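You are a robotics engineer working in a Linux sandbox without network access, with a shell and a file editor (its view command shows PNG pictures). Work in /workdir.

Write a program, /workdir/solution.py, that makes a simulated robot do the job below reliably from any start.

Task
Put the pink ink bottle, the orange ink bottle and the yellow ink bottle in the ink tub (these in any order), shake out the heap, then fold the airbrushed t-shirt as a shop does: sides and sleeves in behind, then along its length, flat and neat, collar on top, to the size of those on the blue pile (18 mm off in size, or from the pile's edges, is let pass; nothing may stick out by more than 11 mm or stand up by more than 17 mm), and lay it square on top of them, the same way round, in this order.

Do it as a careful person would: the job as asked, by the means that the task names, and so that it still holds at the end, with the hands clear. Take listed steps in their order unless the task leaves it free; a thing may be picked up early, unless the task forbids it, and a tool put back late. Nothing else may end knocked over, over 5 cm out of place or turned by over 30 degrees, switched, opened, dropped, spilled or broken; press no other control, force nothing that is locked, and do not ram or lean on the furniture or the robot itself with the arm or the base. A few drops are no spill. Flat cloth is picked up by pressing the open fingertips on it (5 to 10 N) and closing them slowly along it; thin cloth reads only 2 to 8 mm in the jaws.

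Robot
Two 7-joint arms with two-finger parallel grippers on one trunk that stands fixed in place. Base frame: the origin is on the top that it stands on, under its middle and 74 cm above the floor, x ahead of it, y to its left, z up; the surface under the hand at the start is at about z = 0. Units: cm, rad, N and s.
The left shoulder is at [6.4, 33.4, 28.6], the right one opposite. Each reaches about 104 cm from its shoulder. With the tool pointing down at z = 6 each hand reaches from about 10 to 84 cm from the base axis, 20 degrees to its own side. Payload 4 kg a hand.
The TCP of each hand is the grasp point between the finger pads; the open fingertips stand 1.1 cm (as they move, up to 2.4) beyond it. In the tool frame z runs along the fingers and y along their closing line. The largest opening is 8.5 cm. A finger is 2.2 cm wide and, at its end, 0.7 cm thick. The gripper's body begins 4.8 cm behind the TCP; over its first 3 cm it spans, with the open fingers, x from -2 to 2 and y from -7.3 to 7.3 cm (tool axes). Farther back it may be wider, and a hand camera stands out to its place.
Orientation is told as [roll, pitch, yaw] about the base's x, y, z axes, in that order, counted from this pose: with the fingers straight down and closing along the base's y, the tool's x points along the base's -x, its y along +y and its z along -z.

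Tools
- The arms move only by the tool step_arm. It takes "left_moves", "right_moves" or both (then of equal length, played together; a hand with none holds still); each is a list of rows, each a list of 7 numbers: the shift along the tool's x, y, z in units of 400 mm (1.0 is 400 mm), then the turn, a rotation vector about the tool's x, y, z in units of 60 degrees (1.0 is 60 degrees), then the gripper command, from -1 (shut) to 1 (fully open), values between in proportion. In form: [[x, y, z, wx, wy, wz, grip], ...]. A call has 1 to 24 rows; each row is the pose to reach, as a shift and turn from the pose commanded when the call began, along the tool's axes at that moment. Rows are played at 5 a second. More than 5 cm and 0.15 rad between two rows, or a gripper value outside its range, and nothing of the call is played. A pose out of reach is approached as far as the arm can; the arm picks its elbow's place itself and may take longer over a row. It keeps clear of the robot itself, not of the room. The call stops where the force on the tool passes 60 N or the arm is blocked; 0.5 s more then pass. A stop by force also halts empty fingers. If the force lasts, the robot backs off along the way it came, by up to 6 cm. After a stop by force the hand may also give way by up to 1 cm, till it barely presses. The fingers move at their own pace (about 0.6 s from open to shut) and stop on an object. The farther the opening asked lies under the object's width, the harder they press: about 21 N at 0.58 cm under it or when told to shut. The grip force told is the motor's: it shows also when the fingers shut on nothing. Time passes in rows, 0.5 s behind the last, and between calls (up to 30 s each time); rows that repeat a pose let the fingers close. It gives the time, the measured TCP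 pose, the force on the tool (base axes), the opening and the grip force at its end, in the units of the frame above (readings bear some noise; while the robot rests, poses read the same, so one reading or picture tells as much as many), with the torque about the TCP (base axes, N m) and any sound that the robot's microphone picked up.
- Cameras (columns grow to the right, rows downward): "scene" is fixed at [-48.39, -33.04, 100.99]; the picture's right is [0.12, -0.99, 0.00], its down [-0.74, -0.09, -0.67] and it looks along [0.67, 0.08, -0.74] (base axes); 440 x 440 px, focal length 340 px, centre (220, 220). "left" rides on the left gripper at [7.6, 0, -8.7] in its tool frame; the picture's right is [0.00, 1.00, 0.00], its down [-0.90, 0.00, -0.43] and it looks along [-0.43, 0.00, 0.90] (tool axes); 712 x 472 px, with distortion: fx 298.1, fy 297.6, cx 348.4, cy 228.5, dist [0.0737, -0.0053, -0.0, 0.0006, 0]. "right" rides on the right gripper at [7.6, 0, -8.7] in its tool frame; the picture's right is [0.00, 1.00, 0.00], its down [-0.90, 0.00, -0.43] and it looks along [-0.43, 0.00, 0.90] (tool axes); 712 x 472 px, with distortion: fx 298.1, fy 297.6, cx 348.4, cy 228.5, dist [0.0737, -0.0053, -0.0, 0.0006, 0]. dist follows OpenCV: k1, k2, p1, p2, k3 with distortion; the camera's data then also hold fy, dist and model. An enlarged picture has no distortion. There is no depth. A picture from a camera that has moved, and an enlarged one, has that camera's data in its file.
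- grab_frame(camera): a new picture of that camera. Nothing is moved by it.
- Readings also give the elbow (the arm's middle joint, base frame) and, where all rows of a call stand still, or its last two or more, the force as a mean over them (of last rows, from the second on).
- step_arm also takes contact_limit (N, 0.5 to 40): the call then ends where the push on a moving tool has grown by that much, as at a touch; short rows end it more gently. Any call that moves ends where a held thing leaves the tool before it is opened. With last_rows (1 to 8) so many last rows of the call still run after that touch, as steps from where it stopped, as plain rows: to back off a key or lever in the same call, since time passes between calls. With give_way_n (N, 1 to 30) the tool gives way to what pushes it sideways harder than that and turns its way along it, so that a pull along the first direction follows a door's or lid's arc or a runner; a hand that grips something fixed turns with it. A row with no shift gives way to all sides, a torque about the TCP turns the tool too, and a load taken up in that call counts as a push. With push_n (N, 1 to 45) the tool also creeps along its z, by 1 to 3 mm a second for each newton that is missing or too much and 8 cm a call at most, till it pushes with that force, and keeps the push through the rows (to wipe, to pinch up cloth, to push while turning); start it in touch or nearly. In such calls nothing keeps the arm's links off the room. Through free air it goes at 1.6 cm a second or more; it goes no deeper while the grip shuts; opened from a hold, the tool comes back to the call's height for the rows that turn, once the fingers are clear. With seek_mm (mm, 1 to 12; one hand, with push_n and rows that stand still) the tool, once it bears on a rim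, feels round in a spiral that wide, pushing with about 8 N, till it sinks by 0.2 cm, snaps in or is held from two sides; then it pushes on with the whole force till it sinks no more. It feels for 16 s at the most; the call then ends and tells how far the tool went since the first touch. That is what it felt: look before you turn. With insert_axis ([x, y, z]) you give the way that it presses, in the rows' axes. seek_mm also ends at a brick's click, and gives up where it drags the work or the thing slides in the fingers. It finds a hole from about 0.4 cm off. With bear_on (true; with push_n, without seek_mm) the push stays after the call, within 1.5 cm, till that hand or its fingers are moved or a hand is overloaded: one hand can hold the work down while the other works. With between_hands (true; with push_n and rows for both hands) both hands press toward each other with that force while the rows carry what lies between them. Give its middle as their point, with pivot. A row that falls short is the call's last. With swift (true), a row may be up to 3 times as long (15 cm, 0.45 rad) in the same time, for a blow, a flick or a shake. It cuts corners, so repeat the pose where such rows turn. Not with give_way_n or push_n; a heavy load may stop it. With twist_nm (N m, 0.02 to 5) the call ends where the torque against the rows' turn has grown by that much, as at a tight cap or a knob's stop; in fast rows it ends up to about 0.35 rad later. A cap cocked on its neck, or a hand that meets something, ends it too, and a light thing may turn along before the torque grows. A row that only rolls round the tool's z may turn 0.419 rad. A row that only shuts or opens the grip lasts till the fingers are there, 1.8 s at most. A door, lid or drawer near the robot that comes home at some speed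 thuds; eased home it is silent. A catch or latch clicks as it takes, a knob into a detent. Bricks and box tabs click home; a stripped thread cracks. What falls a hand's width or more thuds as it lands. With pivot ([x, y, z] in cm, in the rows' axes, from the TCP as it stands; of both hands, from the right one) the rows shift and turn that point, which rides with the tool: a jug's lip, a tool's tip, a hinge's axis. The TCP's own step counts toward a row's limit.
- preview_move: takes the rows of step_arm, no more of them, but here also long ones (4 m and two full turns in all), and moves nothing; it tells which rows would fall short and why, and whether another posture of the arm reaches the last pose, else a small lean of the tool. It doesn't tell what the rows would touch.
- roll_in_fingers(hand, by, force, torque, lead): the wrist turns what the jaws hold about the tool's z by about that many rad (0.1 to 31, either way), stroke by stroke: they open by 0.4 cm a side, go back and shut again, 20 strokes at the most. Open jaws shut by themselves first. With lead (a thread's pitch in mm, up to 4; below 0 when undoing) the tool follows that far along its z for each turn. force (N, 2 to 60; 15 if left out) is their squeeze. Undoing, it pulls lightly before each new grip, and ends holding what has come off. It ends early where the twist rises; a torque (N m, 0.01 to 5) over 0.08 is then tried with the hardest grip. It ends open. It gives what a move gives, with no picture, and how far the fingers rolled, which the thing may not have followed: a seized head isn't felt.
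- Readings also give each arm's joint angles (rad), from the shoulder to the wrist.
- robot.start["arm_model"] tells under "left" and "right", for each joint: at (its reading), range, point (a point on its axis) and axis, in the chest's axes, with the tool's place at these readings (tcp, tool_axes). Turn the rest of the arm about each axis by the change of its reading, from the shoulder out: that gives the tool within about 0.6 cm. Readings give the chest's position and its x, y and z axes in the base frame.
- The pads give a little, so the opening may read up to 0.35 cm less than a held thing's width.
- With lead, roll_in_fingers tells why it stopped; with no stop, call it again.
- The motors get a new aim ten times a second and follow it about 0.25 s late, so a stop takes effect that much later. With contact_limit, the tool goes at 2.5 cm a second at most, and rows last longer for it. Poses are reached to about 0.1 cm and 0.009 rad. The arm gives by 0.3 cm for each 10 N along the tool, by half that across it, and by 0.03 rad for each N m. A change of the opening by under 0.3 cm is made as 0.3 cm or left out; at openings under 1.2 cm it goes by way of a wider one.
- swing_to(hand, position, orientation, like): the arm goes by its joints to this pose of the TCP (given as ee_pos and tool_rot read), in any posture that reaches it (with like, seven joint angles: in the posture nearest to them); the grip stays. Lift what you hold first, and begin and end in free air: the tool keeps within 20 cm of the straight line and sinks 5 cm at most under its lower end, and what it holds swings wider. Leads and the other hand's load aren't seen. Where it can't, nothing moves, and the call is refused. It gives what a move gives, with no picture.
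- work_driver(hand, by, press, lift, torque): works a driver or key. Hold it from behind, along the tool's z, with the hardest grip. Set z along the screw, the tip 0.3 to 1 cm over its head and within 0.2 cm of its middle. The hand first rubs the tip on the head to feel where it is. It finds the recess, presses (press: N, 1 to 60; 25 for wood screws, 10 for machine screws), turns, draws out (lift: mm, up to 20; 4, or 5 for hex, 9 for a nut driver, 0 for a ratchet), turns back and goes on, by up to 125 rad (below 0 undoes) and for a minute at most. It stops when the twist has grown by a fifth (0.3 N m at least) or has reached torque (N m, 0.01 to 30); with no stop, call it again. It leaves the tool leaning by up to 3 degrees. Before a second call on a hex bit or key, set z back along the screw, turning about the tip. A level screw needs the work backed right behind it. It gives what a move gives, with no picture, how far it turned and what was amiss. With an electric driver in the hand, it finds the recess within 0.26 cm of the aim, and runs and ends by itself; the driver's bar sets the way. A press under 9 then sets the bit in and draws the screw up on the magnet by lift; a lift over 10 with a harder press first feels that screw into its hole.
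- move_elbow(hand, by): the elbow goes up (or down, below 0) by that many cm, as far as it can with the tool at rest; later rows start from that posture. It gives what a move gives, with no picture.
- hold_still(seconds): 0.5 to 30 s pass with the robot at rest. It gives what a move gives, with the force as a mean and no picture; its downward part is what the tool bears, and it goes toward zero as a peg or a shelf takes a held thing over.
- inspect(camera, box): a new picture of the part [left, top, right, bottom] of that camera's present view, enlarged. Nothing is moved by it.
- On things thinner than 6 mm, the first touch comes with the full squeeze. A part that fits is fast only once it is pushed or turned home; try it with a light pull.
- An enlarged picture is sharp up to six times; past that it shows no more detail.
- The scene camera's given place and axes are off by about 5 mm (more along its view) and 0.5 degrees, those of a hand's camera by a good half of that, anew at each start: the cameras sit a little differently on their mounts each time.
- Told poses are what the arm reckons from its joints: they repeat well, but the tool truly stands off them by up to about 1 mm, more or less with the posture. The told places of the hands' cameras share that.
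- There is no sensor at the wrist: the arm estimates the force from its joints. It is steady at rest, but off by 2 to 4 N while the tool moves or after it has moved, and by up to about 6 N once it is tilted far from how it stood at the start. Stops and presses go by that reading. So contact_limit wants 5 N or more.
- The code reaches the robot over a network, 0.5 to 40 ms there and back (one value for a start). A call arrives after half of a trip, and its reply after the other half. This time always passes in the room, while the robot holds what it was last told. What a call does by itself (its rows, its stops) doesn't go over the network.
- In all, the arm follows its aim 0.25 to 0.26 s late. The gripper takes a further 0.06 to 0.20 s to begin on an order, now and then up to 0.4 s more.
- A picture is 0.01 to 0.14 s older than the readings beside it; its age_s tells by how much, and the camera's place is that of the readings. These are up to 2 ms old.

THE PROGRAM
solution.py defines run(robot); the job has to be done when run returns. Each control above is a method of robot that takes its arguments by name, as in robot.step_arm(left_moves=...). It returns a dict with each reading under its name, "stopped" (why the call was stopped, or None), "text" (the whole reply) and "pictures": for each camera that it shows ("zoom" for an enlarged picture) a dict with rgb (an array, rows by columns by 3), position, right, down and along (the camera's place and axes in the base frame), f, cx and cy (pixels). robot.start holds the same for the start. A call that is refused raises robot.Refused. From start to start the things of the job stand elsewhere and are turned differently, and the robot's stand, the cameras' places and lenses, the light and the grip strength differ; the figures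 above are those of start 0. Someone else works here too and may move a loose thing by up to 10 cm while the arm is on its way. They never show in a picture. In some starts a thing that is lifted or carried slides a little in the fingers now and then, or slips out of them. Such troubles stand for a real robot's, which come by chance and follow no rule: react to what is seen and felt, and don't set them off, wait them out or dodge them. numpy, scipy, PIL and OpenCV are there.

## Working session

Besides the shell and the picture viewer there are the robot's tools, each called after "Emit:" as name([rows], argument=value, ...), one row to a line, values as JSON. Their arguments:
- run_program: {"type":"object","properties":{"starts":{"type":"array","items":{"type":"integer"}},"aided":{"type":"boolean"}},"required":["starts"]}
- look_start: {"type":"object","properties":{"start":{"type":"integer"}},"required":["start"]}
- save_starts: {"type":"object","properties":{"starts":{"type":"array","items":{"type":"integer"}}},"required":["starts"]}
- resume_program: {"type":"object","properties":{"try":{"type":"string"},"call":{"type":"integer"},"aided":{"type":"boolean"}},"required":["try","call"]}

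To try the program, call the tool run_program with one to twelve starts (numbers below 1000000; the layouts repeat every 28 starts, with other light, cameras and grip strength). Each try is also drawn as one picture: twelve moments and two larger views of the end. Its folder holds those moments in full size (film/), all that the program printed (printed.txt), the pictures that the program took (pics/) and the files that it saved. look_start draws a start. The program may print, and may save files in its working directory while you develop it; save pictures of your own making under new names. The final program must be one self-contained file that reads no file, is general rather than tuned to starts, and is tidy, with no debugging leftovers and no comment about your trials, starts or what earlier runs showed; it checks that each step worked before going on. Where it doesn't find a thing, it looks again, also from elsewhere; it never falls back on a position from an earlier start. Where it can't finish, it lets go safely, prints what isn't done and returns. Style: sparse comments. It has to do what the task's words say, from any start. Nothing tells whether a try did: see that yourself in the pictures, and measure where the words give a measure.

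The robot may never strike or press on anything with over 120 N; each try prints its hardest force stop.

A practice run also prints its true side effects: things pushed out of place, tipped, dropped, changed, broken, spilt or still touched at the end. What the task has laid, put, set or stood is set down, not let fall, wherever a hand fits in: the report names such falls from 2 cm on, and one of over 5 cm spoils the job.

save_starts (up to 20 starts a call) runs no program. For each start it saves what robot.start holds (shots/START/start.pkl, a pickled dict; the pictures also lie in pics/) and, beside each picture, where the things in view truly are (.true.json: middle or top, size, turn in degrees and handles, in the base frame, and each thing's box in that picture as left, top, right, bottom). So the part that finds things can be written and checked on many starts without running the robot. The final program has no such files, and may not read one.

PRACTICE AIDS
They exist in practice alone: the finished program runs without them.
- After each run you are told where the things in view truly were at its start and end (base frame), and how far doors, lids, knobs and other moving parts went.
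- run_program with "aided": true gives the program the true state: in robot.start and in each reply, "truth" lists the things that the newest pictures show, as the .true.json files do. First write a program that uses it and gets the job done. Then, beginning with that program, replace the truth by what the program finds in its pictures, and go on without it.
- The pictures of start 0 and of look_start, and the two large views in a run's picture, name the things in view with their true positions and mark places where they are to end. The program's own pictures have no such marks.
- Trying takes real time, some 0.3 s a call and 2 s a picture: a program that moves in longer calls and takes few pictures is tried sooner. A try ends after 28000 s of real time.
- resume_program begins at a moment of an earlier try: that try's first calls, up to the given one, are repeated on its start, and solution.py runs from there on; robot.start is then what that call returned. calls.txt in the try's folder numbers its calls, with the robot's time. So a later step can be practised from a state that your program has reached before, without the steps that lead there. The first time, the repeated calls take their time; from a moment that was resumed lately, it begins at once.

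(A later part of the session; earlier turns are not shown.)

```bash
cd /workdir; cat src/p7*
```

```text
# ---------------------------------------------------------------- handling cloth

def along_jaws(s, vector):
    """The part of a level vector that lies along the closing line of the fingers."""
    closing = perp(heading(s[3]))
    return closing * (closing @ vector)


def closed_to(s, gap, toward):
    """The state at another opening, with the lower fingertip at its old height and the one on the side 'toward' in place."""
    axes = tool_axes(s)
    shift = (tip_length(s[6]) - tip_length(gap)) * axes[:, 2]
    shift += np.r_[along_jaws(s, toward), -abs(axes[2, 1])] * (s[6] - gap) / 2
    return changed(s, shift, opening=gap)


def best_of(plan, choices):
    """The best of the plans (score first) that can be made, or None."""
    options = []
    for choice in choices:
        try:
            options.append(plan(*choice))
        except Failed as trouble:
            note('unplanned', plan.__name__, choice if len(str(choice)) < 60 else '', trouble)
    return max(options, key=lambda option: option[0], default=None)


class Handler:
    """Looks at the shirt, pinches it, lays it and slides it."""

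    def __init__(self, rig):
        self.rig, self.room = rig, rig.room
        self.heap = self.room.things.pop('heap')
        self.reach = Reach(self.room)
        self.shirt, self.match, self.extra_press = None, None, 0.
        self.prospects, self.good_places = {}, []

    def look(self, near, z=.5):
        self.shirt = see_shirt(self.rig, np.asarray(near), z)
        self.match = self.shirt.match()

    def approach(self, starts):
        """Brings the hands over these states."""
        rig = self.rig
        hovers = {hand: changed(s, (0, 0, 9)) for hand, s in starts.items()}
        for i, hand in enumerate([*starts, *starts]):
            if np.abs(rig.aim[hand] - hovers[hand]).max() > .6:
                rig.travel(hand, hovers[hand], gap=-.4 if i else 1.)
                rig.settle(hand, 3.5)
        if max(np.abs(rig.aim[hand] - hovers[hand]).max() for hand in starts) > 1:
            raise Failed('the arms are in each other\'s way')

    def check_unmoved(self, hand):
        """Makes sure that the hand's camera shows the shirt as it was last seen."""
        grid = Grid([self.rig.aim[hand][:2]], 8, .4)
        view = self.rig.view(hand)
        view.hiders = np.vstack([view.hiders, [[*changed(self.rig.aim[hand], (0, 0, z))[:3], 3.5] for z in (0, 3)]])
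        mosaic = Mosaic(grid, [view], self.shirt.z + .3, [thing for thing in self.room.things.values() if thing.height < 12])
        depth = self.shirt.depth(grid.xy)
        clear = mosaic.seen & (np.abs(depth) > 1 + self.shirt.z) & (self.room.bench.distance(grid.xy) < -1)
        if grid.area(clear & np.where(depth > 0, mosaic(View.bench) > .5, mosaic(View.shirt_blue) > .7)) > 10:
            raise Missed('the shirt has been moved')

    def pinch(self, starts, toward=(0., 0.), feel=False, press=0., least=.12):
        """Presses the fingertips on the cloth and closes them along it; the finger on the side 'toward' stays put."""
        rig, press = self.rig, .25 + self.extra_press + press
        self.check_unmoved(next(iter(starts)))
        opening = next(iter(starts.values()))[6]
        if rig.play(rig.script(*starts).to({hand: changed(s, (0, 0, 1.2)) for hand, s in starts.items()}, 3.5)):
            raise Failed('something is in the way of the fingers')
        if feel:
            rig.play(rig.script(*starts).wait(4), push_n=7)
            starts = {hand: changed(s, z=max(s[2], rig.aim[hand][2] - .15)) for hand, s in starts.items()}
        script = rig.script(*starts).to({hand: changed(s, (0, 0, -press)) for hand, s in starts.items()}, .5).wait(1)
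        for gap in [*np.linspace(opening, 1.5, max(int(opening - .5), 2))[1:], 0.]:
            script.to({hand: changed(closed_to(s, gap, toward), (0, 0, -press)) for hand, s in starts.items()})
        rig.play(script.wait(2))
        rig.play(rig.script(*starts).by((0, 0, 1.25 + press)))
        if min(rig.width(hand) for hand in starts) < least:
            self.extra_press = min(self.extra_press + .15, .45)
            self.release(starts, -np.asarray(toward), 3.)
            raise Missed('the pinch missed')
        self.extra_press = 0.

    def release(self, hands, onward, stroke):
        """Opens the hands; with a direction, the rear finger stays put and then strokes the held edge over."""
        script, onward = self.rig.script(*hands), np.asarray(onward)
        for _ in range(2):
            script.to({hand: closed_to(s, s[6] + 2.2, -onward) for hand, s in script.last.items()})
        keys = {hand: [s, changed(s, (*stroke * onward, .2)), changed(s, (*stroke * onward, 4.2)),
                       changed(s, (*stroke * onward, 8.7), opening=OPEN)] for hand, s in script.last.items()}
        keys = with_leans(self.room, keys, (0,), {hand: s[4:6] for hand, s in script.last.items()})
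        script.wait(1).to({hand: k[1] for hand, k in keys.items()}, 1.)
        self.rig.play(script.to({hand: k[2:] for hand, k in keys.items()}))

    def stretch(self, lay, span):
        """Draws the hands apart till the cloth between them is taut, to that span at the most."""
        rig = self.rig
        now = {hand: rig.aim[hand] for hand in lay.starts}
        least = norm(np.subtract(*now.values())[:2])
        for width in np.arange(span, least + 1, -2.):
            wide = spread_to(now, width)
            if min(rig.margin(subdivide(keys)).min() for keys in
                   ({hand: [now[hand], wide[hand]] for hand in now}, lay.descent_keys(self.room, wide))) > -.3:
                if rig.play(rig.script(*now).to(wide, .35), contact_limit=4):
                    taut = {hand: rig.aim[hand] for hand in now}
                    rig.play(rig.script(*now).to(spread_to(taut, norm(np.subtract(*taut.values())[:2]) - 1.)))
                return

    def shake(self, hands):
        script = self.rig.script(*hands)
        for _ in range(2):
            script.by((0, 0, -9), step=14).wait(1).by((0, 0, 9), step=14).wait(1)
        if self.rig.margin(script, alone=len(hands) == 1).min() > -.3:
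            self.rig.play(script, swift=True)

    def clear_way(self, hand, rows, drop):
        """Takes the idle arm out of the way of a hand's rows and of the cloth that hangs from it."""
        cloth = np.concatenate([changed(rows[::3], (0, 0, -share * drop))[:, :3] for share in (.3, .6, .9)])
        self.rig.make_room(OTHER[hand], rows, cloth)
        if arm_gap(posture(hand, rows)[1], self.rig.balls(OTHER[hand])).min() < -.5:
            raise Failed('the arms are in each other\'s way')

    def take(self, lay, **how):
        self.approach(lay.starts)
        if len(lay.starts) == 1:
            self.clear_way(*next(iter(lay.rows.items())), lay.drop)
        self.pinch(lay.starts, **how)

    def lay_down(self, lay, shake=False, span=None):
        rig, hands = self.rig, list(lay.starts)
        rig.glide(rig.script(*hands).to({hand: keys[1:] for hand, keys in lay.carry.items()}))
        if span:
            self.stretch(lay, span)
        if shake:
            self.shake(hands)
        note('hang', self)
        keys = lay.descent_keys(self.room, {hand: rig.aim[hand] for hand in hands})
        rig.glide(rig.script(*hands).to({hand: k[1:-1] for hand, k in keys.items()}))
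        self.release(hands, heading(lay.frame[2]) * (lay.stroke > 0), lay.stroke)

    def slide(self, keys, push, check):
        """Presses the open fingertips on a thing and takes it along, as far as the arms can."""
        rig, starts = self.rig, {hand: k[0] for hand, k in keys.items()}
        self.approach(starts)
        if len(keys) == 1:
            self.clear_way(*next(iter(keys.items())), 0.)
        check(next(iter(keys)))
        rig.play(rig.script(*keys).to({hand: changed(s, (0, 0, 1.8)) for hand, s in starts.items()}).to(starts, .6))
        rig.play(rig.script(*keys).wait(8), push_n=push)
        keys = {hand: changed(k, z=rig.aim[hand][2] - .03 * push) for hand, k in keys.items()}
        rig.skim(rig.script(*keys).to(keys, 1.8, .11), ('pile',))
        rig.play(rig.script(*keys).by((0, 0, 9), opening=OPEN))

    def slid_to(self, frame, keys):
        """Where a slide has taken the thing that lay in this frame."""
        hand, k = next(iter(keys.items()))
        start, now = k[0, [0, 1, 3]], self.rig.aim[hand][[0, 1, 3]]
        return shifted(now, to_local(start, frame), frame[2] - start[2])


# ---------------------------------------------------------------- shaking the shirt out

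LONGEST_CHORD = 55.
LINE = np.array([[x, side * y, give] for x, y, give in ((2, 3, 0), (-12, 7, 0), (-25, 10, 1), (-38, 11, 1), (-50, 9, 1), (-56, 3, 2))
                 for side in (-1, 0, 1)], float)
EDGES = [('side', ('hem', 1), ('shoulder', 1)), ('side', ('shoulder', -1), ('hem', -1)),
         ('sleeve', ('hem', 1), ('sleeve', 1)), ('sleeve', ('sleeve', -1), ('hem', -1)),
         ('hem', ('hem', -1), ('hem', 1)), ('collar', ('shoulder', 1), ('shoulder', -1))]
EDGE_WORTH = {'side': 8., 'sleeve': 0., 'hem': -1., 'collar': 3.}


def lay_frame(a, b):
    """The frame, in the pattern's, of a lay that holds these two points of it."""
    return np.array([*(a + b) / 2, angle(a - b) - np.pi / 2])


def footprint_of(frame, give):
    """The part of the pattern that trails behind such a frame; the sleeves may lie less freely by the give."""
    points = np.vstack([PATTERN.outline[::6], HALF_SHIRT, HALF_SHIRT * [1, -1], product([10, 25, 40], [-8, 0, 8])])
    local = to_local(frame, points)
    return np.column_stack([np.minimum(local[:, 0], 1.), local[:, 1], np.where(np.abs(points[:, 1]) > 18, give, 0.)])


def fold_line(side):
    return np.array([[2., 10.8 * side], [43.6, 10.8 * side]])


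class Shaker(Handler):
    """Opens the heap: hangs it from a corner, then from two far corners, then by the ends of an edge."""

    def look_behind(self, lay, footprint):
        self.look(to_world(lay.frame, np.vstack([footprint[:, :2], footprint[:, :2] * [1, -1]]) * 1.05 + [2, 0]))

    def homeward(self, frames, ease):
        """The ease, less for frames far from where the shirt can be folded."""
        distance = norm(to_world(frames, [-15., 0.])[:, None] - self.good_places).min(1)
        return np.minimum(ease, 5) - .05 * np.maximum(distance - 35, 0)

    def corner_at(self, point, within):
        """The corner of the outline that stands for a corner of the pattern."""
        place = to_world(self.match.frame, point)
        tip = min(self.shirt.tips(), key=lambda tip: norm(tip[0] - place) + 15 * tip[2], default=None)
        if tip is None or norm(tip[0] - place) > within:
            raise Failed('that corner does not show')
        return tip

    def corner_holds(self, tips):
        points = [point + 2 * inward for point, inward, _ in tips]
        if min(self.room.free(point) for point in points) < .5:
            return []
        return grips(self.room, points, [angle(inward) + np.pi / 2 for _, inward, _ in tips], .8, 4.)

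    def plan_line(self, holds, drop=58.):
        def later(frames, _):
            return self.homeward(frames, self.reach.of_pair(frames, [[0, 0], [8 - drop, 0]]))

        return plan_lay(self.rig, self.reach, holds, drop, LINE * [drop / 58, 1, 1], later)

    def line_lay(self, tips):
        """Hangs the shirt from one of these corners, shakes it and draws it out in a line."""
        for tip in tips:
            try:
                lay = self.plan_line(self.corner_holds([tip]), 58. if self.shirt.area > 400 else 52.)
            except Failed:
                continue
            self.take(lay, feel=self.shirt.area < 620)
            self.lay_down(lay, shake=True)
            self.look_behind(lay, LINE)
            return [lay.frame[:2]]
        raise Failed('no corner of the shirt can be taken')

    def plan_chord(self, *tips):
        slack = norm(tips[0][0] - tips[1][0]) - 3
        span = min(slack + 6, LONGEST_CHORD)
        drop, half = 38. if span > 48 else 46., span / 2 + 2
        half_print = ((1, half, 0), (1, half / 2, 0), (-.3 * drop, .8 * half, 1), (-.6 * drop, 17, 1), (-.9 * drop, 9, 3))
        footprint = np.array([[x, side * y, give] for x, y, give in half_print for side in (-1, 0, 1)])

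        def later(frames, _):
            ease = [self.reach.of_pair(frames, [[0, side * half], [-32, -side * 6]]) for side in (-1, 1)]
            return self.homeward(frames, np.mean(ease, 0))

        lay = plan_lay(self.rig, self.reach, self.corner_holds(tips), drop, footprint, later, span, (1, -1))
        return lay.score, 'chord', lay, footprint, min(slack + 16, LONGEST_CHORD)

    def landmark(self, name, side):
        """Where the outline shows a hem corner, a sleeve's tip or a shoulder, and the pattern's point that is held there."""
        match = self.match
        if name != 'shoulder':
            corner, inset = (HEM_CORNER, [1.4, -1.4]) if name == 'hem' else (SLEEVE_TIP, [-.2, -2.])
            return self.corner_at(corner * [1, side], 12.), (corner + inset) * [1, side]
        inward = heading(match.frame[2] - side * 2.85)
        edge = self.shirt.edge(to_world(match.frame, SHOULDER_SEAM * [1, side]) + 4 * inward, -inward, 7.)
        if edge is None or match.near([46, 11 * side], 5) < .5:
            raise Failed('that shoulder does not show')
        return (edge, inward, .5), (SHOULDER_SEAM + [-2., -.6]) * [1, side]

    def plan_edge(self, history, kind, *ends):
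        """A lay by the two ends of one of the shirt's edges, that ends with the print up if it can."""
        tips, held = zip(*(self.landmark(*end) for end in ends))
        fit = [self.match.near(point, 7) for point in held]
        if kind == 'hem' and min(fit) < .45:
            raise Failed('the hem does not show')
        frame, span = lay_frame(*held), norm(held[0] - held[1])
        footprint, upward = footprint_of(frame, 4.), 1 if self.match.print_seen > 2 else -1

        def later(frames, mirror):
            options = []
            for hand, side in itertools.product(HANDS, (1, -1)):
                ease = self.reach.of_pair(frames, to_local(frame, fold_line(-side)) * [1, mirror],
                                          mirror * (np.pi / 2 - frame[2]), hands=[hand])
                further = mirror != upward or side not in (ends[0][1], ends[1][1])
                options.append(np.minimum(ease, np.minimum(self.prospects[hand, side * mirror], 5) - 5 * further))
            return self.homeward(frames, np.maximum(np.max(options, 0), -6))

        lay = plan_lay(self.rig, self.reach, self.corner_holds(tips), -footprint[:, 0].min(), footprint, later, span, (1, -1), neat=True)
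        if lay.score < -18:
            raise Failed('there is no room for that')
        return lay.score + 5 * sum(fit) + EDGE_WORTH[kind] - 8 * history[-3:].count(kind), kind, lay, footprint, span + .5

    def plan_spread(self, held, history):
        """The two-handed lay that opens the shirt further, or None; held is where the hands last let go."""
        tips = self.shirt.tips()
        if not history or 'line' not in history[-6:] and len(history) >= 6 or not tips:
            return None
        if self.match.score > 56:
            plan = best_of(self.plan_edge, [(history, *edge) for edge in EDGES])
            if plan:
                return plan
        near, pairs = [min(tips, key=lambda tip: norm(tip[0] - end) + 15 * tip[2]) for end in held], []
        if len(held) == 2 and self.shirt.area > 650 and history[-3:] != ['chord'] * 3:
            across = perp(unit(held[0] - held[1]))
            apex = max(tips, key=lambda tip: abs((tip[0] - held[0]) @ across) - 20 * tip[2])
            if abs((apex[0] - held[0]) @ across) > 16:
                pairs = [(tip, apex) for tip in near if norm(tip[0] - apex[0]) > 24]
        if len(held) == 1:
            far = max(tips, key=lambda tip: norm(tip[0] - held[0]) - 25 * tip[2])
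            pairs = [(near[0], far)] if norm(far[0] - near[0][0]) > 43 else []
        return best_of(self.plan_chord, pairs[-1:]) or best_of(self.plan_chord, pairs[:-1])

    def open_further(self, held, history):
        """Does one lay; returns where the hands let go."""
        plan = self.plan_spread(held, history)
        if plan is None:
            tips = self.shirt.tips()
            if len(held) == 1:
                tips.sort(key=lambda tip: 25 * tip[2] - norm(tip[0] - held[0]))
            else:
                tips.sort(key=lambda tip: tip[2] + .2 * np.random.random())
            kind, held = 'line', self.line_lay(tips)
        else:
            _, kind, lay, footprint, span = plan
            note('lay', kind, lay.score, lay.frame, lay.way[0], span, lay.starts)
            self.take(lay)
            self.lay_down(lay, shake=True, span=span)
            held = [self.rig.aim[hand][:2].copy() for hand in lay.starts]
            self.look_behind(lay, footprint)
        history.append(kind)
        note('did', kind)
        return held

    def free_hands(self):
        """After a mishap: lays down what is still held and opens the hands; returns where the shirt may be."""
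        rig = self.rig
        holding = [hand for hand in HANDS if rig.aim[hand][6] < 1 and rig.width(hand) > .12]
        near = [self.shirt.outline[::6]] + [rig.aim[hand][:2] + 15 * heading(np.arange(6)) for hand in HANDS if rig.aim[hand][6] < 1]
        for hand in HANDS:
            if hand not in holding and (rig.aim[hand][6] < OPEN or rig.aim[hand][2] < 10):
                rig.let_go(hand)
        if len(holding) == 2 and rig.aim['left'][2] > 12:
            rig.let_go(holding.pop(), rig.aim['right'][2])
        if len(holding) == 1 and rig.aim[holding[0]][2] > 12:
            try:
                lay = self.plan_line([(0., {holding[0]: rig.aim[holding[0]]})])
                self.clear_way(holding[0], lay.rows[holding[0]], lay.drop)
                self.lay_down(lay)
                near, holding = [to_world(lay.frame, LINE[:, :2])], []
            except Failed:
                pass
        for hand in holding:
            if rig.aim[hand][2] > 12:
                self.draw_in(hand)
            near.append(rig.aim[hand][:2] + 15 * heading(np.arange(6)))
            rig.let_go(hand)
        return np.vstack(near)

    def draw_in(self, hand):
        """Takes a hand with hanging cloth to over a free part of the bench."""
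        rig, spots, now = self.rig, self.reach.spots, self.rig.aim[hand]
        ease = np.minimum(self.reach.of(hand, spots), self.reach.of(hand, spots, now[2]))
        score = np.minimum(self.reach.free(spots), 16) + 3 * np.minimum(ease, 3) - .1 * norm(spots - now[:2])
        keys = with_leans(self.room, {hand: np.linspace(now, changed(now, spots[score.argmax()] - now[:2]), 5)}, (0,))
        try:
            self.clear_way(hand, keys[hand], now[2])
            rig.glide(rig.script(hand).to(keys))
        except Failed as trouble:
            print('Laying the shirt down where it is:', trouble)
```

```bash
cd /workdir; cat src/p8*; cat src/p9*
```

```text
# ---------------------------------------------------------------- folding

LENGTH = HALF_SHIRT[:, 0].max()
STROKE = 3.
PACKET_HEIGHT = 2.9
FOLD_HOLD = 6.5  # this far from the middle, a pinch at the packet's fold also bears the side flaps
CREASE_FRAME, CREASE_DROP = lay_frame(*fold_line(1)), 38.
CREASE_FOOTPRINT = footprint_of(CREASE_FRAME, 0.)


class Folder(Shaker):
    """Folds the open shirt face down into a packet, and turns that over onto the pile."""

    def __init__(self, rig):
        super().__init__(rig)
        self.pile_hand = max(HANDS, key=lambda hand: self.reach.of(hand, self.room.things['pile'].corners()).min())
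        self.home = self.reach.kept_free = self.see_pile()
        self.width = self.home.size[1]
        self.plan_ahead()

    def fold_and_stack(self):
        """Does the shirt's part of the job, starting again from the shaking if a fold goes wrong."""
        self.look(self.heap.xy + 17 * heading(np.arange(8) * np.pi / 4), 2.)
        history = []
        for tries in range(5, -1, -1):
            try:
                strip = self.fold_sides(self.shake_out(history))
                return self.stack(self.fold_length(strip), tries > 1)
            except Failed as trouble:
                print('Starting the fold again:', trouble)
                self.look(self.free_hands())
                history = ['mishap'] if self.shirt.area > .55 * PATTERN.area else []
        raise GiveUp('the shirt could not be folded')

    def plan_ahead(self):
        """Chooses where the pile is to stand for the last lay, by how well everything before that can be done."""
        plans, rates = [], [-np.inf]
        for score, *work in self.work_places()[:5]:
            rates.append(min(self.work_back(*work), 5))
            plans.append((score + rates[-1], work))
            note('work place', plans[-1][0], score, work[0].frame, work[1])
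            if rates[-1] > 3 or rates[-1] > -8 and abs(rates[-1] - rates[-2]) < .5:
                break
        score, best = max(plans, key=lambda plan: plan[0], default=(-99, None))
        if score < -40:
            raise GiveUp('there is no room to fold the shirt and lay it on the pile')
        if best != work:
            self.work_back(*best)

    def work_back(self, work, hand_order):
        """Finds the routes for the packet and the strip, and rates the first folds; returns the score of the best."""
        self.work, self.hand_order = work, hand_order
        packet, strip = (Block([0, 0, 0], [length, self.width], 3.) for length in (LENGTH / 2, LENGTH))
        self.packet_routes = self.routes(packet, [[0, 0]], self.rate_packet_places, self.plan_onto_pile)
        self.strip_routes = self.routes(strip, [[-16, 0], [16, 0]], self.rate_strip_places, self.plan_length_fold)
        return self.rate_first_folds() + 2 * min(4 - self.packet_routes.cost[:-1].min(), 0)

    def routes(self, block, spots, rate, plan):
        frames, fit = places(self.reach, at_height(block.rim(), 0.))
        ease = rate(frames) + np.minimum(fit - 2, 0)
        plans = {i: best_of(plan, [(block.at(frames[i]), False)]) for i in distinct(frames, ease, 24, 11.)}
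        goals = [(frames[i], min(plan[0], ease[i] + 3)) for i, plan in plans.items() if plan]
        note('goals', [(goal.round(1).tolist(), float(round(score, 1))) for goal, score in goals])
        return Routes(self.reach, frames, fit, spots, goals)

    def bring(self, block, routes, plan):
        """Slides the folded shirt until the next step is easy; returns it and the plan for that step."""
        for moves in range(7):
            here = best_of(plan, [[block]])
            note('bring', plan.__name__, block.frame, here and here[0], routes.entry(block.frame, 200)[0])
            if here and here[0] > min(1., routes.entry(block.frame, 200)[0] - 1) - moves:
                return block, here[1:]
            note('tick')
            try:
                keys = routes.leg(block.frame)
                note('leg', {hand: k[-1] for hand, k in keys.items()}, {hand: k[0] for hand, k in keys.items()})
                self.slide(keys, 7.5, self.check_unmoved)
                frame = self.slid_to(block.frame, keys)
            except Missed:
                frame = block.frame
            except Failed:
                if here:
                    return block, here[1:]
                raise
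            block = self.see_folded(frame, LENGTH if block.size[0] > .7 * LENGTH else LENGTH / 2)
        raise Failed('the shirt could not be slid into reach')

    # ---- the sides

    def rate_creased(self, frames, side):
        """How well the other side could be folded in, and the rest done, after a lay by a fold line to these frames."""
        shirts = shifted(frames, to_local(CREASE_FRAME, [0, -1.5]) * [1, side], -side * CREASE_FRAME[2])
        ease = self.reach.of_pair(shirts, np.array([[1.8, -16], [35.7, -25]]) * [1, side], np.pi / 2,
                                  np.array([[1.8, -4], [35.7, 6]]) * [1, side])
        return np.minimum(ease, self.strip_routes.entry(shifted(shirts, [LENGTH / 2, 0]))[0] + 4)

    def rate_first_folds(self):
        """Notes the ease of the best first fold for each hand at the hem and each side, and the good ones' places."""
        scores, good = {(hand, side): -40. for hand in HANDS for side in (1, -1)}, []
        for side in (1, -1):
            for hands, _, frames, _, score in lay_places(self.reach, (HANDS, HANDS[::-1]), CREASE_DROP, CREASE_FOOTPRINT,
                                               self.rate_creased, 41.6, side, 1.5, True):
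                scores[hands[0], side] = max(scores[hands[0], side], score.max())
                good.append(at_height(frames[score.argmax()], score.max()))
        note('first folds', {k: round(v, 1) for k, v in scores.items()})
        best = max(scores.values())
        self.prospects = {key: 6 + .6 * (score - best) for key, score in scores.items()}
        self.good_places = [xy for *xy, score in good if score > best - 5]
        return best

    def plan_crease(self, holds, side):
        """A lay by the two ends of a fold line, to where the other side can be folded in."""
        span = norm(np.subtract(*holds[0][1].values())[:2]) if holds else 0.
        return plan_lay(self.rig, self.reach, holds, CREASE_DROP, CREASE_FOOTPRINT, self.rate_creased, span, (side,), 1.5, True)

    def plan_first_fold(self, side, least):
        match = self.match
        if not (match.score > 88 and match.print_seen > 12 and self.shirt.area > .8 * PATTERN.area and match.flat_side(side)):
            raise Failed('the shirt is not open yet')
        along, line = heading(match.frame[2]), to_world(match.frame, fold_line(side))
        points = [self.edge(line[0] + 5 * along, -along) + 2 * along, self.edge(line[1] - 5 * along, along) - 2.4 * along]
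        hands = [hand for hand in HANDS if self.prospects[hand, -side] > least]
        lay = self.plan_crease(grips(self.room, points, [match.frame[2] + np.pi / 2] * 2, .2, 4., hands), -side)
        return lay.score + 8 * match.near(SLEEVE_TIP * [1, side], 9), lay

    def shake_out(self, history):
        """Opens the shirt till it can be folded; returns the plan for the first fold."""
        held = []
        for count in range(24):
            plan = history and best_of(self.plan_first_fold, [(side, min(0, 14 - 2 * count)) for side in (1, -1)])
            if plan:
                return plan[1]
            note('tick')
            try:
                held = self.open_further(held, history)
            except Failed as trouble:
                print('Looking at the shirt again:', trouble)
                self.look(self.free_hands())
                held = held if isinstance(trouble, Missed) else []
                history += [] if isinstance(trouble, Missed) else ['mishap']
        raise GiveUp('the shirt could not be shaken out')

    def edge(self, start, direction):
        point = self.shirt.edge(start, direction, 20)
        if point is None:
            raise Failed('the shirt is out of shape')
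        return point

    def edge_line(self, frame, side, length):
        """The straight line y = a x + b, in the frame, along the shirt's long edge on that side."""
        edge = [self.shirt.edge(to_world(frame, [x, 0.]), side * perp(heading(frame[2])), 20) for x in np.arange(3, length - 5, 1.)]
        edge = [point for point in edge if point is not None]
        if len(edge) < 8:
            raise Failed('the shirt is out of shape')
        return np.polyfit(*to_local(frame, edge).T, 1)

    def edge_holds(self, edges, inward, opening, slack=.25, thick=0., hands=HANDS):
        """Holds with one finger on the bench beside each of these edge points, and the other on the cloth."""
        points = [edge + (opening / 2 - .7) * inward for edge in edges]
        return grips(self.room, points, [angle(inward)] * 2, slack, opening, hands, thick)

    def lay_creased(self, lay, **how):
        """Hangs the shirt from a fold line and lays it face down, that side and sleeve on its back."""
        note('crease lay', lay.score, lay.frame, lay.way[0], lay.starts)
        self.take(lay, **how)
        self.lay_down(lay, shake=True)
        self.look_behind(lay, CREASE_FOOTPRINT)

    def creased_side(self):
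        """The side that has been folded in, the line along its crease, and whether the rest lies flat."""
        match = self.match
        if match.score < 68 or match.print_seen > 12:
            raise Failed('the first fold went wrong')
        side = min((1, -1), key=lambda side: match.near([16, 17.4 * side], 8))
        slope, offset = self.edge_line(match.frame, side, LENGTH)
        off = side * (offset + slope * np.array([2., 44.])) - self.width / 2
        note('crease', side, off, match.flat_side(-side), match.near([48, 0], 7), match.near([0, 0], 9), match.stray)
        if np.abs(off).max() > 2.6:
            raise Failed('the first fold is crooked')
        flat = match.flat_side(-side) and match.near([48, 0], 7) > .55 and match.near([0, 0], 9) > .6 and match.stray < 10
        return side, np.array([*to_world(match.frame, [0, offset]), match.frame[2] + np.arctan(slope)]), flat

    def lay_again(self, side, crease):
        """Hangs the shirt from the ends of its crease and lays it anew."""
        outward = side * perp(heading(crease[2]))
        edges = [self.edge(to_world(crease, [x, -5 * side]), outward) for x in (2.2, 43.)]
        self.lay_creased(self.plan_crease(self.edge_holds(edges, -outward, 4., thick=.2), side), toward=-outward)

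    def plan_turn_over(self, holds, crease, inward, peak, rests):
        """The score, holds and keys that carry an edge over a crease (a point on it, and the way across it)."""
        options, turns = [], np.linspace(0, np.pi, 7)[1:]
        for score, starts in holds:
            keys = {}
            for (hand, s), rest in zip(starts.items(), rests):
                shut = changed(closed_to(s, 0., inward), (0, 0, 1.3))
                radius = (crease - tips_of(shut)) @ inward
                keys[hand] = k = np.repeat(shut[None], len(turns) + 2, 0)
                k[1:, :2] += np.r_[radius * (1 - np.cos(turns)), 2 * radius + STROKE + 2][:, None] * inward
                k[1:, 2] = tip_length(0.) + rest + np.r_[peak * max(radius, 4.) * np.sin(turns), .3]
            keys = with_leans(self.room, keys, (0,))
            margin = self.rig.margin(subdivide(keys)).min()
            if margin > -.3:
                options.append((score + 2 * min(margin - 2, 0), starts, keys, inward))
        if not options:
            raise Failed('the hands cannot make that fold')
        return max(options, key=lambda option: option[0])

    def turn_over(self, starts, keys, inward):
        note('turn over', starts, {hand: k[-2] for hand, k in keys.items()})
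        self.approach(starts)
        self.pinch(starts, inward)
        self.rig.glide(self.rig.script(*starts).to({hand: k[1:-1] for hand, k in keys.items()}, 2.7))
        self.release(starts, inward, STROKE)

    def plan_side_fold(self, side, crease):
        along, inward = heading(crease[2]), side * perp(heading(crease[2]))
        hem = self.edge(to_world(self.match.frame, [6, -side * 13]), -along)
        tip = self.corner_at(SLEEVE_TIP * [1, -side], 8.)[0]
        edges = [self.edge(point, -inward) for point in (hem + 1.8 * along, tip - 1.3 * along + 5 * inward)]
        return self.plan_turn_over(self.edge_holds(edges, inward, 3.6), crease[:2] - (self.width + .3) * inward, inward, .7, (1.1, 2.3))

    def fold_sides(self, lay):
        """Folds both sides and sleeves in behind; returns the strip."""
        self.lay_creased(lay)
        for tries in range(4, -1, -1):
            side, crease, flat = self.creased_side()
            plan = flat and best_of(self.plan_side_fold, [(side, crease)])
            note('tick')
            try:
                if plan and (plan[0] > -2 or tries < 3):
                    self.turn_over(*plan[1:])
                    return self.see_folded(shifted(crease, [LENGTH / 2, -side * self.width / 2]), LENGTH)
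                if tries:
                    self.lay_again(side, crease)
            except Missed as trouble:
                print('Looking at the shirt again:', trouble)
                self.look(self.free_hands())
        raise Failed('the sides could not be folded in')

    def see_folded(self, frame, length):
        """Finds the strip or the packet that lies about there, as a block that points to its collar."""
        packet = length < .7 * LENGTH
        self.look(to_world(frame, product(np.array([-1, 0, 1]) * (length / 2 + 4), [-14, 14])), 1.5 if packet else .8)
        box = block_round(self.shirt.outline, 0.)
        frame = np.array([*box.xy, frame[2] + wrap(4 * (box.frame[2] - frame[2])) / 4])
        frame = shifted(frame, [-length / 2, 0])
        sides = np.array([self.edge_line(frame, side, length) for side in (1, -1)])
        slope, offset = sides.mean(0)
        frame = shifted(frame, [0, offset], np.arctan(slope))
        local = to_local(frame, self.shirt.outline)
        inner = local[np.abs(local[:, 1]) < 8, 0]
        foot, collar = np.median(inner[inner < length / 2]), np.percentile(inner[inner > length / 2], 85)
        block = Block(shifted(frame, [(foot + collar) / 2, 0]), [collar - foot, (sides[0] - sides[1]) @ [length / 2, 1]], 3.)
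        note('measured', self, block, block.frame, block.size, 'taper', (sides[0] - sides[1])[0] * length, 'out', block.distance(self.shirt.outline).max())
        error = block.size - (self.home.size if packet else [LENGTH, self.width])
        if np.abs(error).max() > 2.4 or block.distance(self.shirt.outline).max() > 1.6:
            raise Failed('the fold is not neat')
        return block

    # ---- the length

    def end_edges(self, block, end, y, seen):
        """The two points of the block's hem (-1) or collar (1) end at that distance from its middle line, +y first."""
        if not seen:
            return to_world(block.frame, product([end * block.size[0] / 2], [y, -y]))
< truncated lines 267-338 >
...ptions, key=lambda option: option[0])

    def work_places(self):
        """Where the pile could stand for both hands to reach over it: (score, pile, the hands at its -y and +y)."""
        pile = self.room.things['pile']
        frames = np.vstack([pile.frame] + [at_height(self.reach.spots, pile.frame[2] + turn) for turn in (-.3, -.15, 0, .15, .3)])
        distance = norm(frames[:, :2] - pile.xy)
        fit = self.room.free(to_world(frames[:, None], pile.rim()), ignore=('pile',)).min(1)
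        score = np.minimum(fit - 4, 0) - 99 * (fit < 2) - .04 * distance - 3 * np.abs(frames[:, 2] - pile.frame[2]) - 1.5
        score[0] = 0.
        ease = np.minimum(self.reach.of_pair(frames, [[-12, 8], [-12, -8]], None, [[14, 8], [14, -8]]), 5)
        for i in np.flatnonzero(score + ease > -10)[1:]:
            gaps = self.pile_gaps(pile, frames[i])[1]
            score[i] -= 99 * (gaps.min() < min(gaps[0], 1.5))
        plans = [best_of(self.rate_work_place, [(pile.at(frames[i]), score[i])]) for i in [0, *distinct(frames, score + ease, 20, 6.)]]
        return sorted((plan for plan in plans if plan and plan[0] > -40), key=lambda plan: -plan[0])

    def pile_gaps(self, pile, goal):
        """The frames of the pile on its straight way to a goal, and the room round it in each."""
        frames = np.linspace(pile.frame, [*goal[:2], pile.frame[2] + wrap(goal[2] - pile.frame[2])], 7)
        return frames, self.room.free(to_world(frames[:, None], pile.rim()), ignore=('pile',)).min(1)

    def plan_pile_slide(self, pile, goal):
        frames, gaps = self.pile_gaps(pile, goal)
        score, keys = plan_slide(self.room, frames, [[0, 0]], pile.height + .4, ('pile',))
        if gaps.min() < min(gaps[0], 1.5) or score < -20:
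            raise Failed('the pile cannot be slid there')
        return score, keys

    def plan_push(self, pile, shift):
        """The score and the keys of the hand that best pushes the pile that far by the foot of one of its sides."""
        way, gaps = unit(shift), self.pile_gaps(pile, pile.frame + [*shift, 0])[1]
        if gaps.min() < min(gaps[[0, -1]].min(), 1.) - .3 or gaps[-1] < -3:
            return -99., None
        facing = np.abs(to_local([0, 0, pile.frame[2]], way))
        first, last = facing @ pile.size / 2 + 3.5, pile.size[facing.argmax()] / 2 + 1.1
        tips, tip, options = np.linspace(pile.xy - first * way, pile.xy + shift - last * way, 6), tip_length(OPEN), []
        flip, tilt = product([0, np.pi], [.04, .16, .28, .4]).T[..., None]
        ignore = [name for name in self.room.things if name.startswith(('pile', 'rag'))]
        for hand in HANDS:
            yaw = azimuth(hand, tips[3]) + wrap(angle(way) + flip - azimuth(hand, tips[3]))
            keys = state(tips - tip * np.sin(tilt)[..., None] * way, .2 + tip * np.cos(tilt) + .9 * np.sin(tilt), yaw, tilt[..., None] * way)
            margin = self.room.margin(hand, np.hstack([keys, changed(keys[:, [0, -1]], (0, 0, 9))]), ignore=ignore).min(1)
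            margin = np.minimum(margin, self.room.margin(hand, keys[:, 0], ignore=('pile',)) + 3)
            score = np.minimum(margin - 3, 0) - 99 * (margin < 0) - 30 * (tilt[:, 0] - .14) ** 2
            options.append((score.max(), {hand: keys[score.argmax()]}))
        return max(options, key=lambda option: option[0])

    def plan_pushes(self, pile, goal, shortfalls):
        """The best way back, or nearly, by pushes along the goal's axes: its score, and its first push's shift and keys."""
        way, axes = -to_local(goal, pile.xy), np.array([heading(goal[2]), perp(heading(goal[2]))])
        shorts = [[0, 0]] + [short * np.array(share) for short in shortfalls for share in ([1, 0], [0, 1], [.7, .7])]
        for short, shares in itertools.product(shorts, (product([1], [1]), product([.7, .4], [1, .5]))):
            parts, options = (way - np.clip(way, np.negative(short), short))[:, None] * axes, []
            for (one, two), (a, b) in itertools.product((parts, parts[::-1]), shares):
                legs = [leg for leg in (a * one, b * two, (1 - a) * one, (1 - b) * two) if norm(leg) > 1.4]
                if not legs:
                    return -2 * norm(short), None, None
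                plans = [self.plan_push(pile.at(pile.frame + [*sum(legs[:i], np.zeros(2)), 0]), leg) for i, leg in enumerate(legs)]
                score = min(score for score, _ in plans) - .5 * len(legs) + .01 * norm(legs[0]) - 2 * norm(short)
                options.append((score, legs[0], plans[0][1]))
            if max(score for score, _, _ in options) > -40:
                return max(options, key=lambda option: option[0])
        raise Failed('the pile cannot be pushed back')

    def rate_packet_places(self, frames):
        """How well a packet could be taken by its fold from there, to be laid on the pile."""
        ease = self.reach.of_pair(frames, [[-10, 8], [-10, -8]], 0., hands=self.hand_order[:1])
        turn = np.abs(wrap(frames[:, 2] + np.pi - self.work.frame[2]))
        ease = np.min([ease, self.off_lane(frames), 2 * self.reach.free(to_world(frames, [-13.5, 0]))], 0)
        return np.minimum(ease, 5) - 5 * np.maximum(turn - 1.6, 0) - .5 * turn - .02 * norm(frames[:, :2] - self.work.xy)

    def lane(self):
        """The pile's way to the work place."""
        return Lump(np.vstack([self.home.corners(), self.work.corners()]), 0.)

    def off_lane(self, frames):
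        return self.lane().distance(to_world(frames[..., None, :], self.home.rim())).min(-1)

    def plan_onto_pile(self, packet, seen=True, pile=None):
        """A lay by the fold that turns the packet over onto the pile at the work place."""
        if pile is None and self.off_lane(packet.frame) < 1:
            raise Failed('the shirt lies in the way of the pile')
        edges, along = self.end_edges(packet, -1, FOLD_HOLD, seen), heading(packet.frame[2])
        options, old, pile = [], self.room.things['pile'], pile or self.work
        self.room.things['pile'] = pile
        for score, starts in self.edge_holds(edges, along, 5.2, .2, 1., self.hand_order[:1]):
            ends = {hand: to_world(pile.frame, [0, side * FOLD_HOLD]) for hand, side in zip(starts, (-1, 1))}
            lay = self.stacking_lay(starts, pile, turn_between(starts, ends))
            options.append((score + lay.work_out(self.rig), lay))
        self.room.things['pile'] = old
        if not options or max(score for score, _ in options) < -40:
            raise Failed('the shirt cannot be brought to the pile')
        return max(options, key=lambda option: option[0])

    def check_pile_unmoved(self, hand):
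        pile = self.room.things['pile']
        view, rim = self.rig.view(hand), at_height(to_world(pile.frame, .6 * pile.rim()), pile.height)
        if (view.sees(rim) & (view.sample(view.bench(), rim) > .5)).any():
            raise Missed('the pile has been moved')

    def slide_pile(self, goal):
        """Draws the bare pile to a place by its top."""
        pile = self.see_pile()
        for _ in range(5):
            if norm(pile.xy - goal.xy) < 2.5:
                break
            try:
                keys = self.plan_pile_slide(pile, goal.frame)[1]
                self.slide(keys, 12., self.check_pile_unmoved)
                self.room.things['pile'] = pile.at(self.slid_to(pile.frame, keys))
            except Missed as trouble:
                print('Looking at the pile again:', trouble)
            pile = self.see_pile()
        return pile

    def push_pile(self, pile, shift, keys):
        (hand, rows), = keys.items()
        note('push', shift, hand, rows[0])
        self.approach({hand: rows[0]})
        self.clear_way(hand, rows, 0.)
        self.rig.skim(self.rig.script(hand).to({hand: changed(rows[0], (0, 0, 2))}).to(keys, 1.6), ('pile',))
        self.room.things['pile'] = pile.at(pile.frame + [*shift + self.rig.aim[hand][:2] - rows[-1, :2], 0])
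        self.rig.play(self.rig.script(hand).by(-2.5 * unit(shift)).by((0, 0, 10)))

    def return_pile(self):
        """Pushes the pile, with the shirt on it, back to where it stood."""
        for tries in range(9, -1, -1):
            pile = self.see_pile(PILE_HEIGHT + PACKET_HEIGHT)
            if norm(pile.xy - self.home.xy) < (1.8 if tries > 4 else 3.8):
                return
            try:
                _, shift, keys = self.plan_pushes(pile, self.home.frame, [1.5, 2.7, 3.9])
                if keys is None:
                    return
                self.push_pile(pile, shift, keys)
            except Failed as trouble:
                print('Looking at the pile again:', trouble)
                self.free_hands()
        raise GiveUp('the pile is not back in its place')

    def lay_on_pile(self, packet, pile):
        """Takes the packet by its fold, through all its layers, and draws it onto the pile."""
        for least in (.62, .62, .45, .12):
            score, lay = self.plan_onto_pile(packet, True, pile)
            note('onto', score, lay.frame, lay.turn, lay.drop, lay.starts)
            try:
                self.take(lay, toward=heading(packet.frame[2]), press=.2, least=least)
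                note('pinched', self)
                return self.lay_down(lay)
            except Missed as trouble:
                print('Looking at the shirt again:', trouble)
                self.free_hands()
                packet = self.see_folded(packet.frame, LENGTH / 2)
        raise Failed('the folded shirt could not be picked up')

    def see_top(self, pile):
        """The shirt on the pile as a block, and whether it lies there neatly, the right way round."""
        self.room.things['pile'] = Block(pile.frame, pile.size, pile.height + PACKET_HEIGHT)
        views = [self.view_pile()]
        top, match = find_pile(views, pile.xy, PILE_HEIGHT + PACKET_HEIGHT)
        self.shirt = Shirt(Room(self.room.bench, self.room.walls), views, pile.xy, top.height - 1.6)
        note('pile', self, top, match, views)
        note('top', to_local(pile.frame, top.xy), wrap(top.frame[2] - pile.frame[2]), top.size - pile.size, top.distance(self.shirt.outline).max())
        return top, match > .4 and abs(wrap(top.frame[2] - pile.frame[2])) < .5 and norm(top.xy - pile.xy) < 7

    def square_up(self, pile):
        """Slides the shirt on the pile, by its worst-placed side, till their edges agree; says whether it lies neatly."""
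        spots = np.array([[-7., 0], [7, 0], [0, 5], [0, -5]])
        for tries in range(3, -1, -1):
            top, on_pile = self.see_top(pile)
            off = norm(top.corners() - top.at(pile.frame).corners()).max()
            if not on_pile or off < 1.3 or not tries:
                break
            moves = to_world(pile.frame, spots) - to_world(top.frame, spots)
            worst = norm(moves).argmax()
            start, move = shifted(top.frame, spots[worst]), np.r_[moves[worst], wrap(pile.frame[2] - top.frame[2])]
            slack = np.r_[unit(moves[worst]), 0.]
            frames = start + np.array([0 * move, move + 1.1 * slack, move + .5 * slack])
            score, keys = plan_slide(self.room, frames, [[0, 0]], top.height - .8, ('pile',))
            if score < -20:
                break
            note('nudge', spots[worst], move)
            self.slide(keys, 7.5, self.check_pile_unmoved)
        return on_pile and off < 2.6 and np.abs(top.size - pile.size - .7).max() < 2 and top.distance(self.shirt.outline).max() < 1.6

    def lift_off(self, pile):
        """Takes the shirt off the pile by a corner, and draws it out on the bench."""
        self.see_top(pile)
        self.room.things['pile'] = pile
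        for point, inward, _ in self.shirt.tips() * 2:
            point = point + 3.5 * inward
            holds = grips(self.room, [point], [angle(inward) + np.pi / 2], .8, 4., ignore=('pile',))
            rise = (0, 0, pile.height * (pile.distance(point) < 2))
            try:
                lay = self.plan_line([(score, {hand: changed(s, rise) for hand, s in starts.items()}) for score, starts in holds])
                self.take(lay, feel=True)
            except Failed:
                continue
            self.lay_down(lay, shake=True)
            return self.look_behind(lay, LINE)
        raise GiveUp('the shirt lies untidily on the pile')

    def clear_pile(self, pile):
        """After a bad lay: takes the shirt off the pile and out of its way, and the pile back."""
        self.reach.kept_free = self.lane()
        self.room.things['pile'] = Block(pile.frame, pile.size, pile.height + PACKET_HEIGHT)
        for _ in range(4):
            try:
                try:
                    self.look(self.free_hands())
                    aside = self.shirt.area > 220
                except Failed:
                    aside = False
                if aside and self.lane().distance(self.shirt.outline).min() > 1:
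                    break
                self.line_lay(self.shirt.tips()) if aside else self.lift_off(pile)
            except Failed as trouble:
                print('Looking at the shirt again:', trouble)
        self.slide_pile(self.home)
        self.reach.kept_free = self.home

    def stack(self, packet, may_redo):
        """Turns the packet over onto the pile; says whether it lies there neatly."""
        if norm(self.see_pile().xy - self.home.xy) > 3:
            self.home = self.reach.kept_free = self.room.things['pile']
            self.plan_ahead()
        packet, _ = self.bring(packet, self.packet_routes, self.plan_onto_pile)
        note('checkpoint staged', packet.frame)
        pile = self.slide_pile(self.work)
        note('checkpoint pile brought', pile.frame, packet.frame, self.home.frame, self.hand_order)
        try:
            self.reach.kept_free = self.lane()
            self.lay_on_pile(packet, pile)
            note('checkpoint laid')
            neat = self.square_up(pile)
            if may_redo and not neat:
                raise Failed('the shirt does not lie neatly on the pile')
        except Failed:
            self.clear_pile(pile)
            raise
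        note('checkpoint squared')
        self.return_pile()
        return neat


# ---------------------------------------------------------------- the job

def run(robot):
    rig = Rig(robot)
    to_do = ['put the ink bottles in the tub', 'shake out the t-shirt, fold it and lay it neatly on the pile']
    try:
        look_round(rig)
        note('room', rig)
        tidy_bottles(rig)
        del to_do[0]
        note('checkpoint bottles')
        if Folder(rig).fold_and_stack():
            del to_do[0]
        to_do.append('make sure that the bottles are still in the tub')
        tidy_bottles(rig)
        del to_do[-1]
    except (Failed, GiveUp, robot.Refused) as trouble:
        print('Stopped:', trouble)
    for hand in HANDS:
        if rig.aim[hand][6] < OPEN or rig.aim[hand][2] < 14:
            rig.let_go(hand)
    print('Not done: ' + '; '.join(to_do) if to_do else 'Done.')
```

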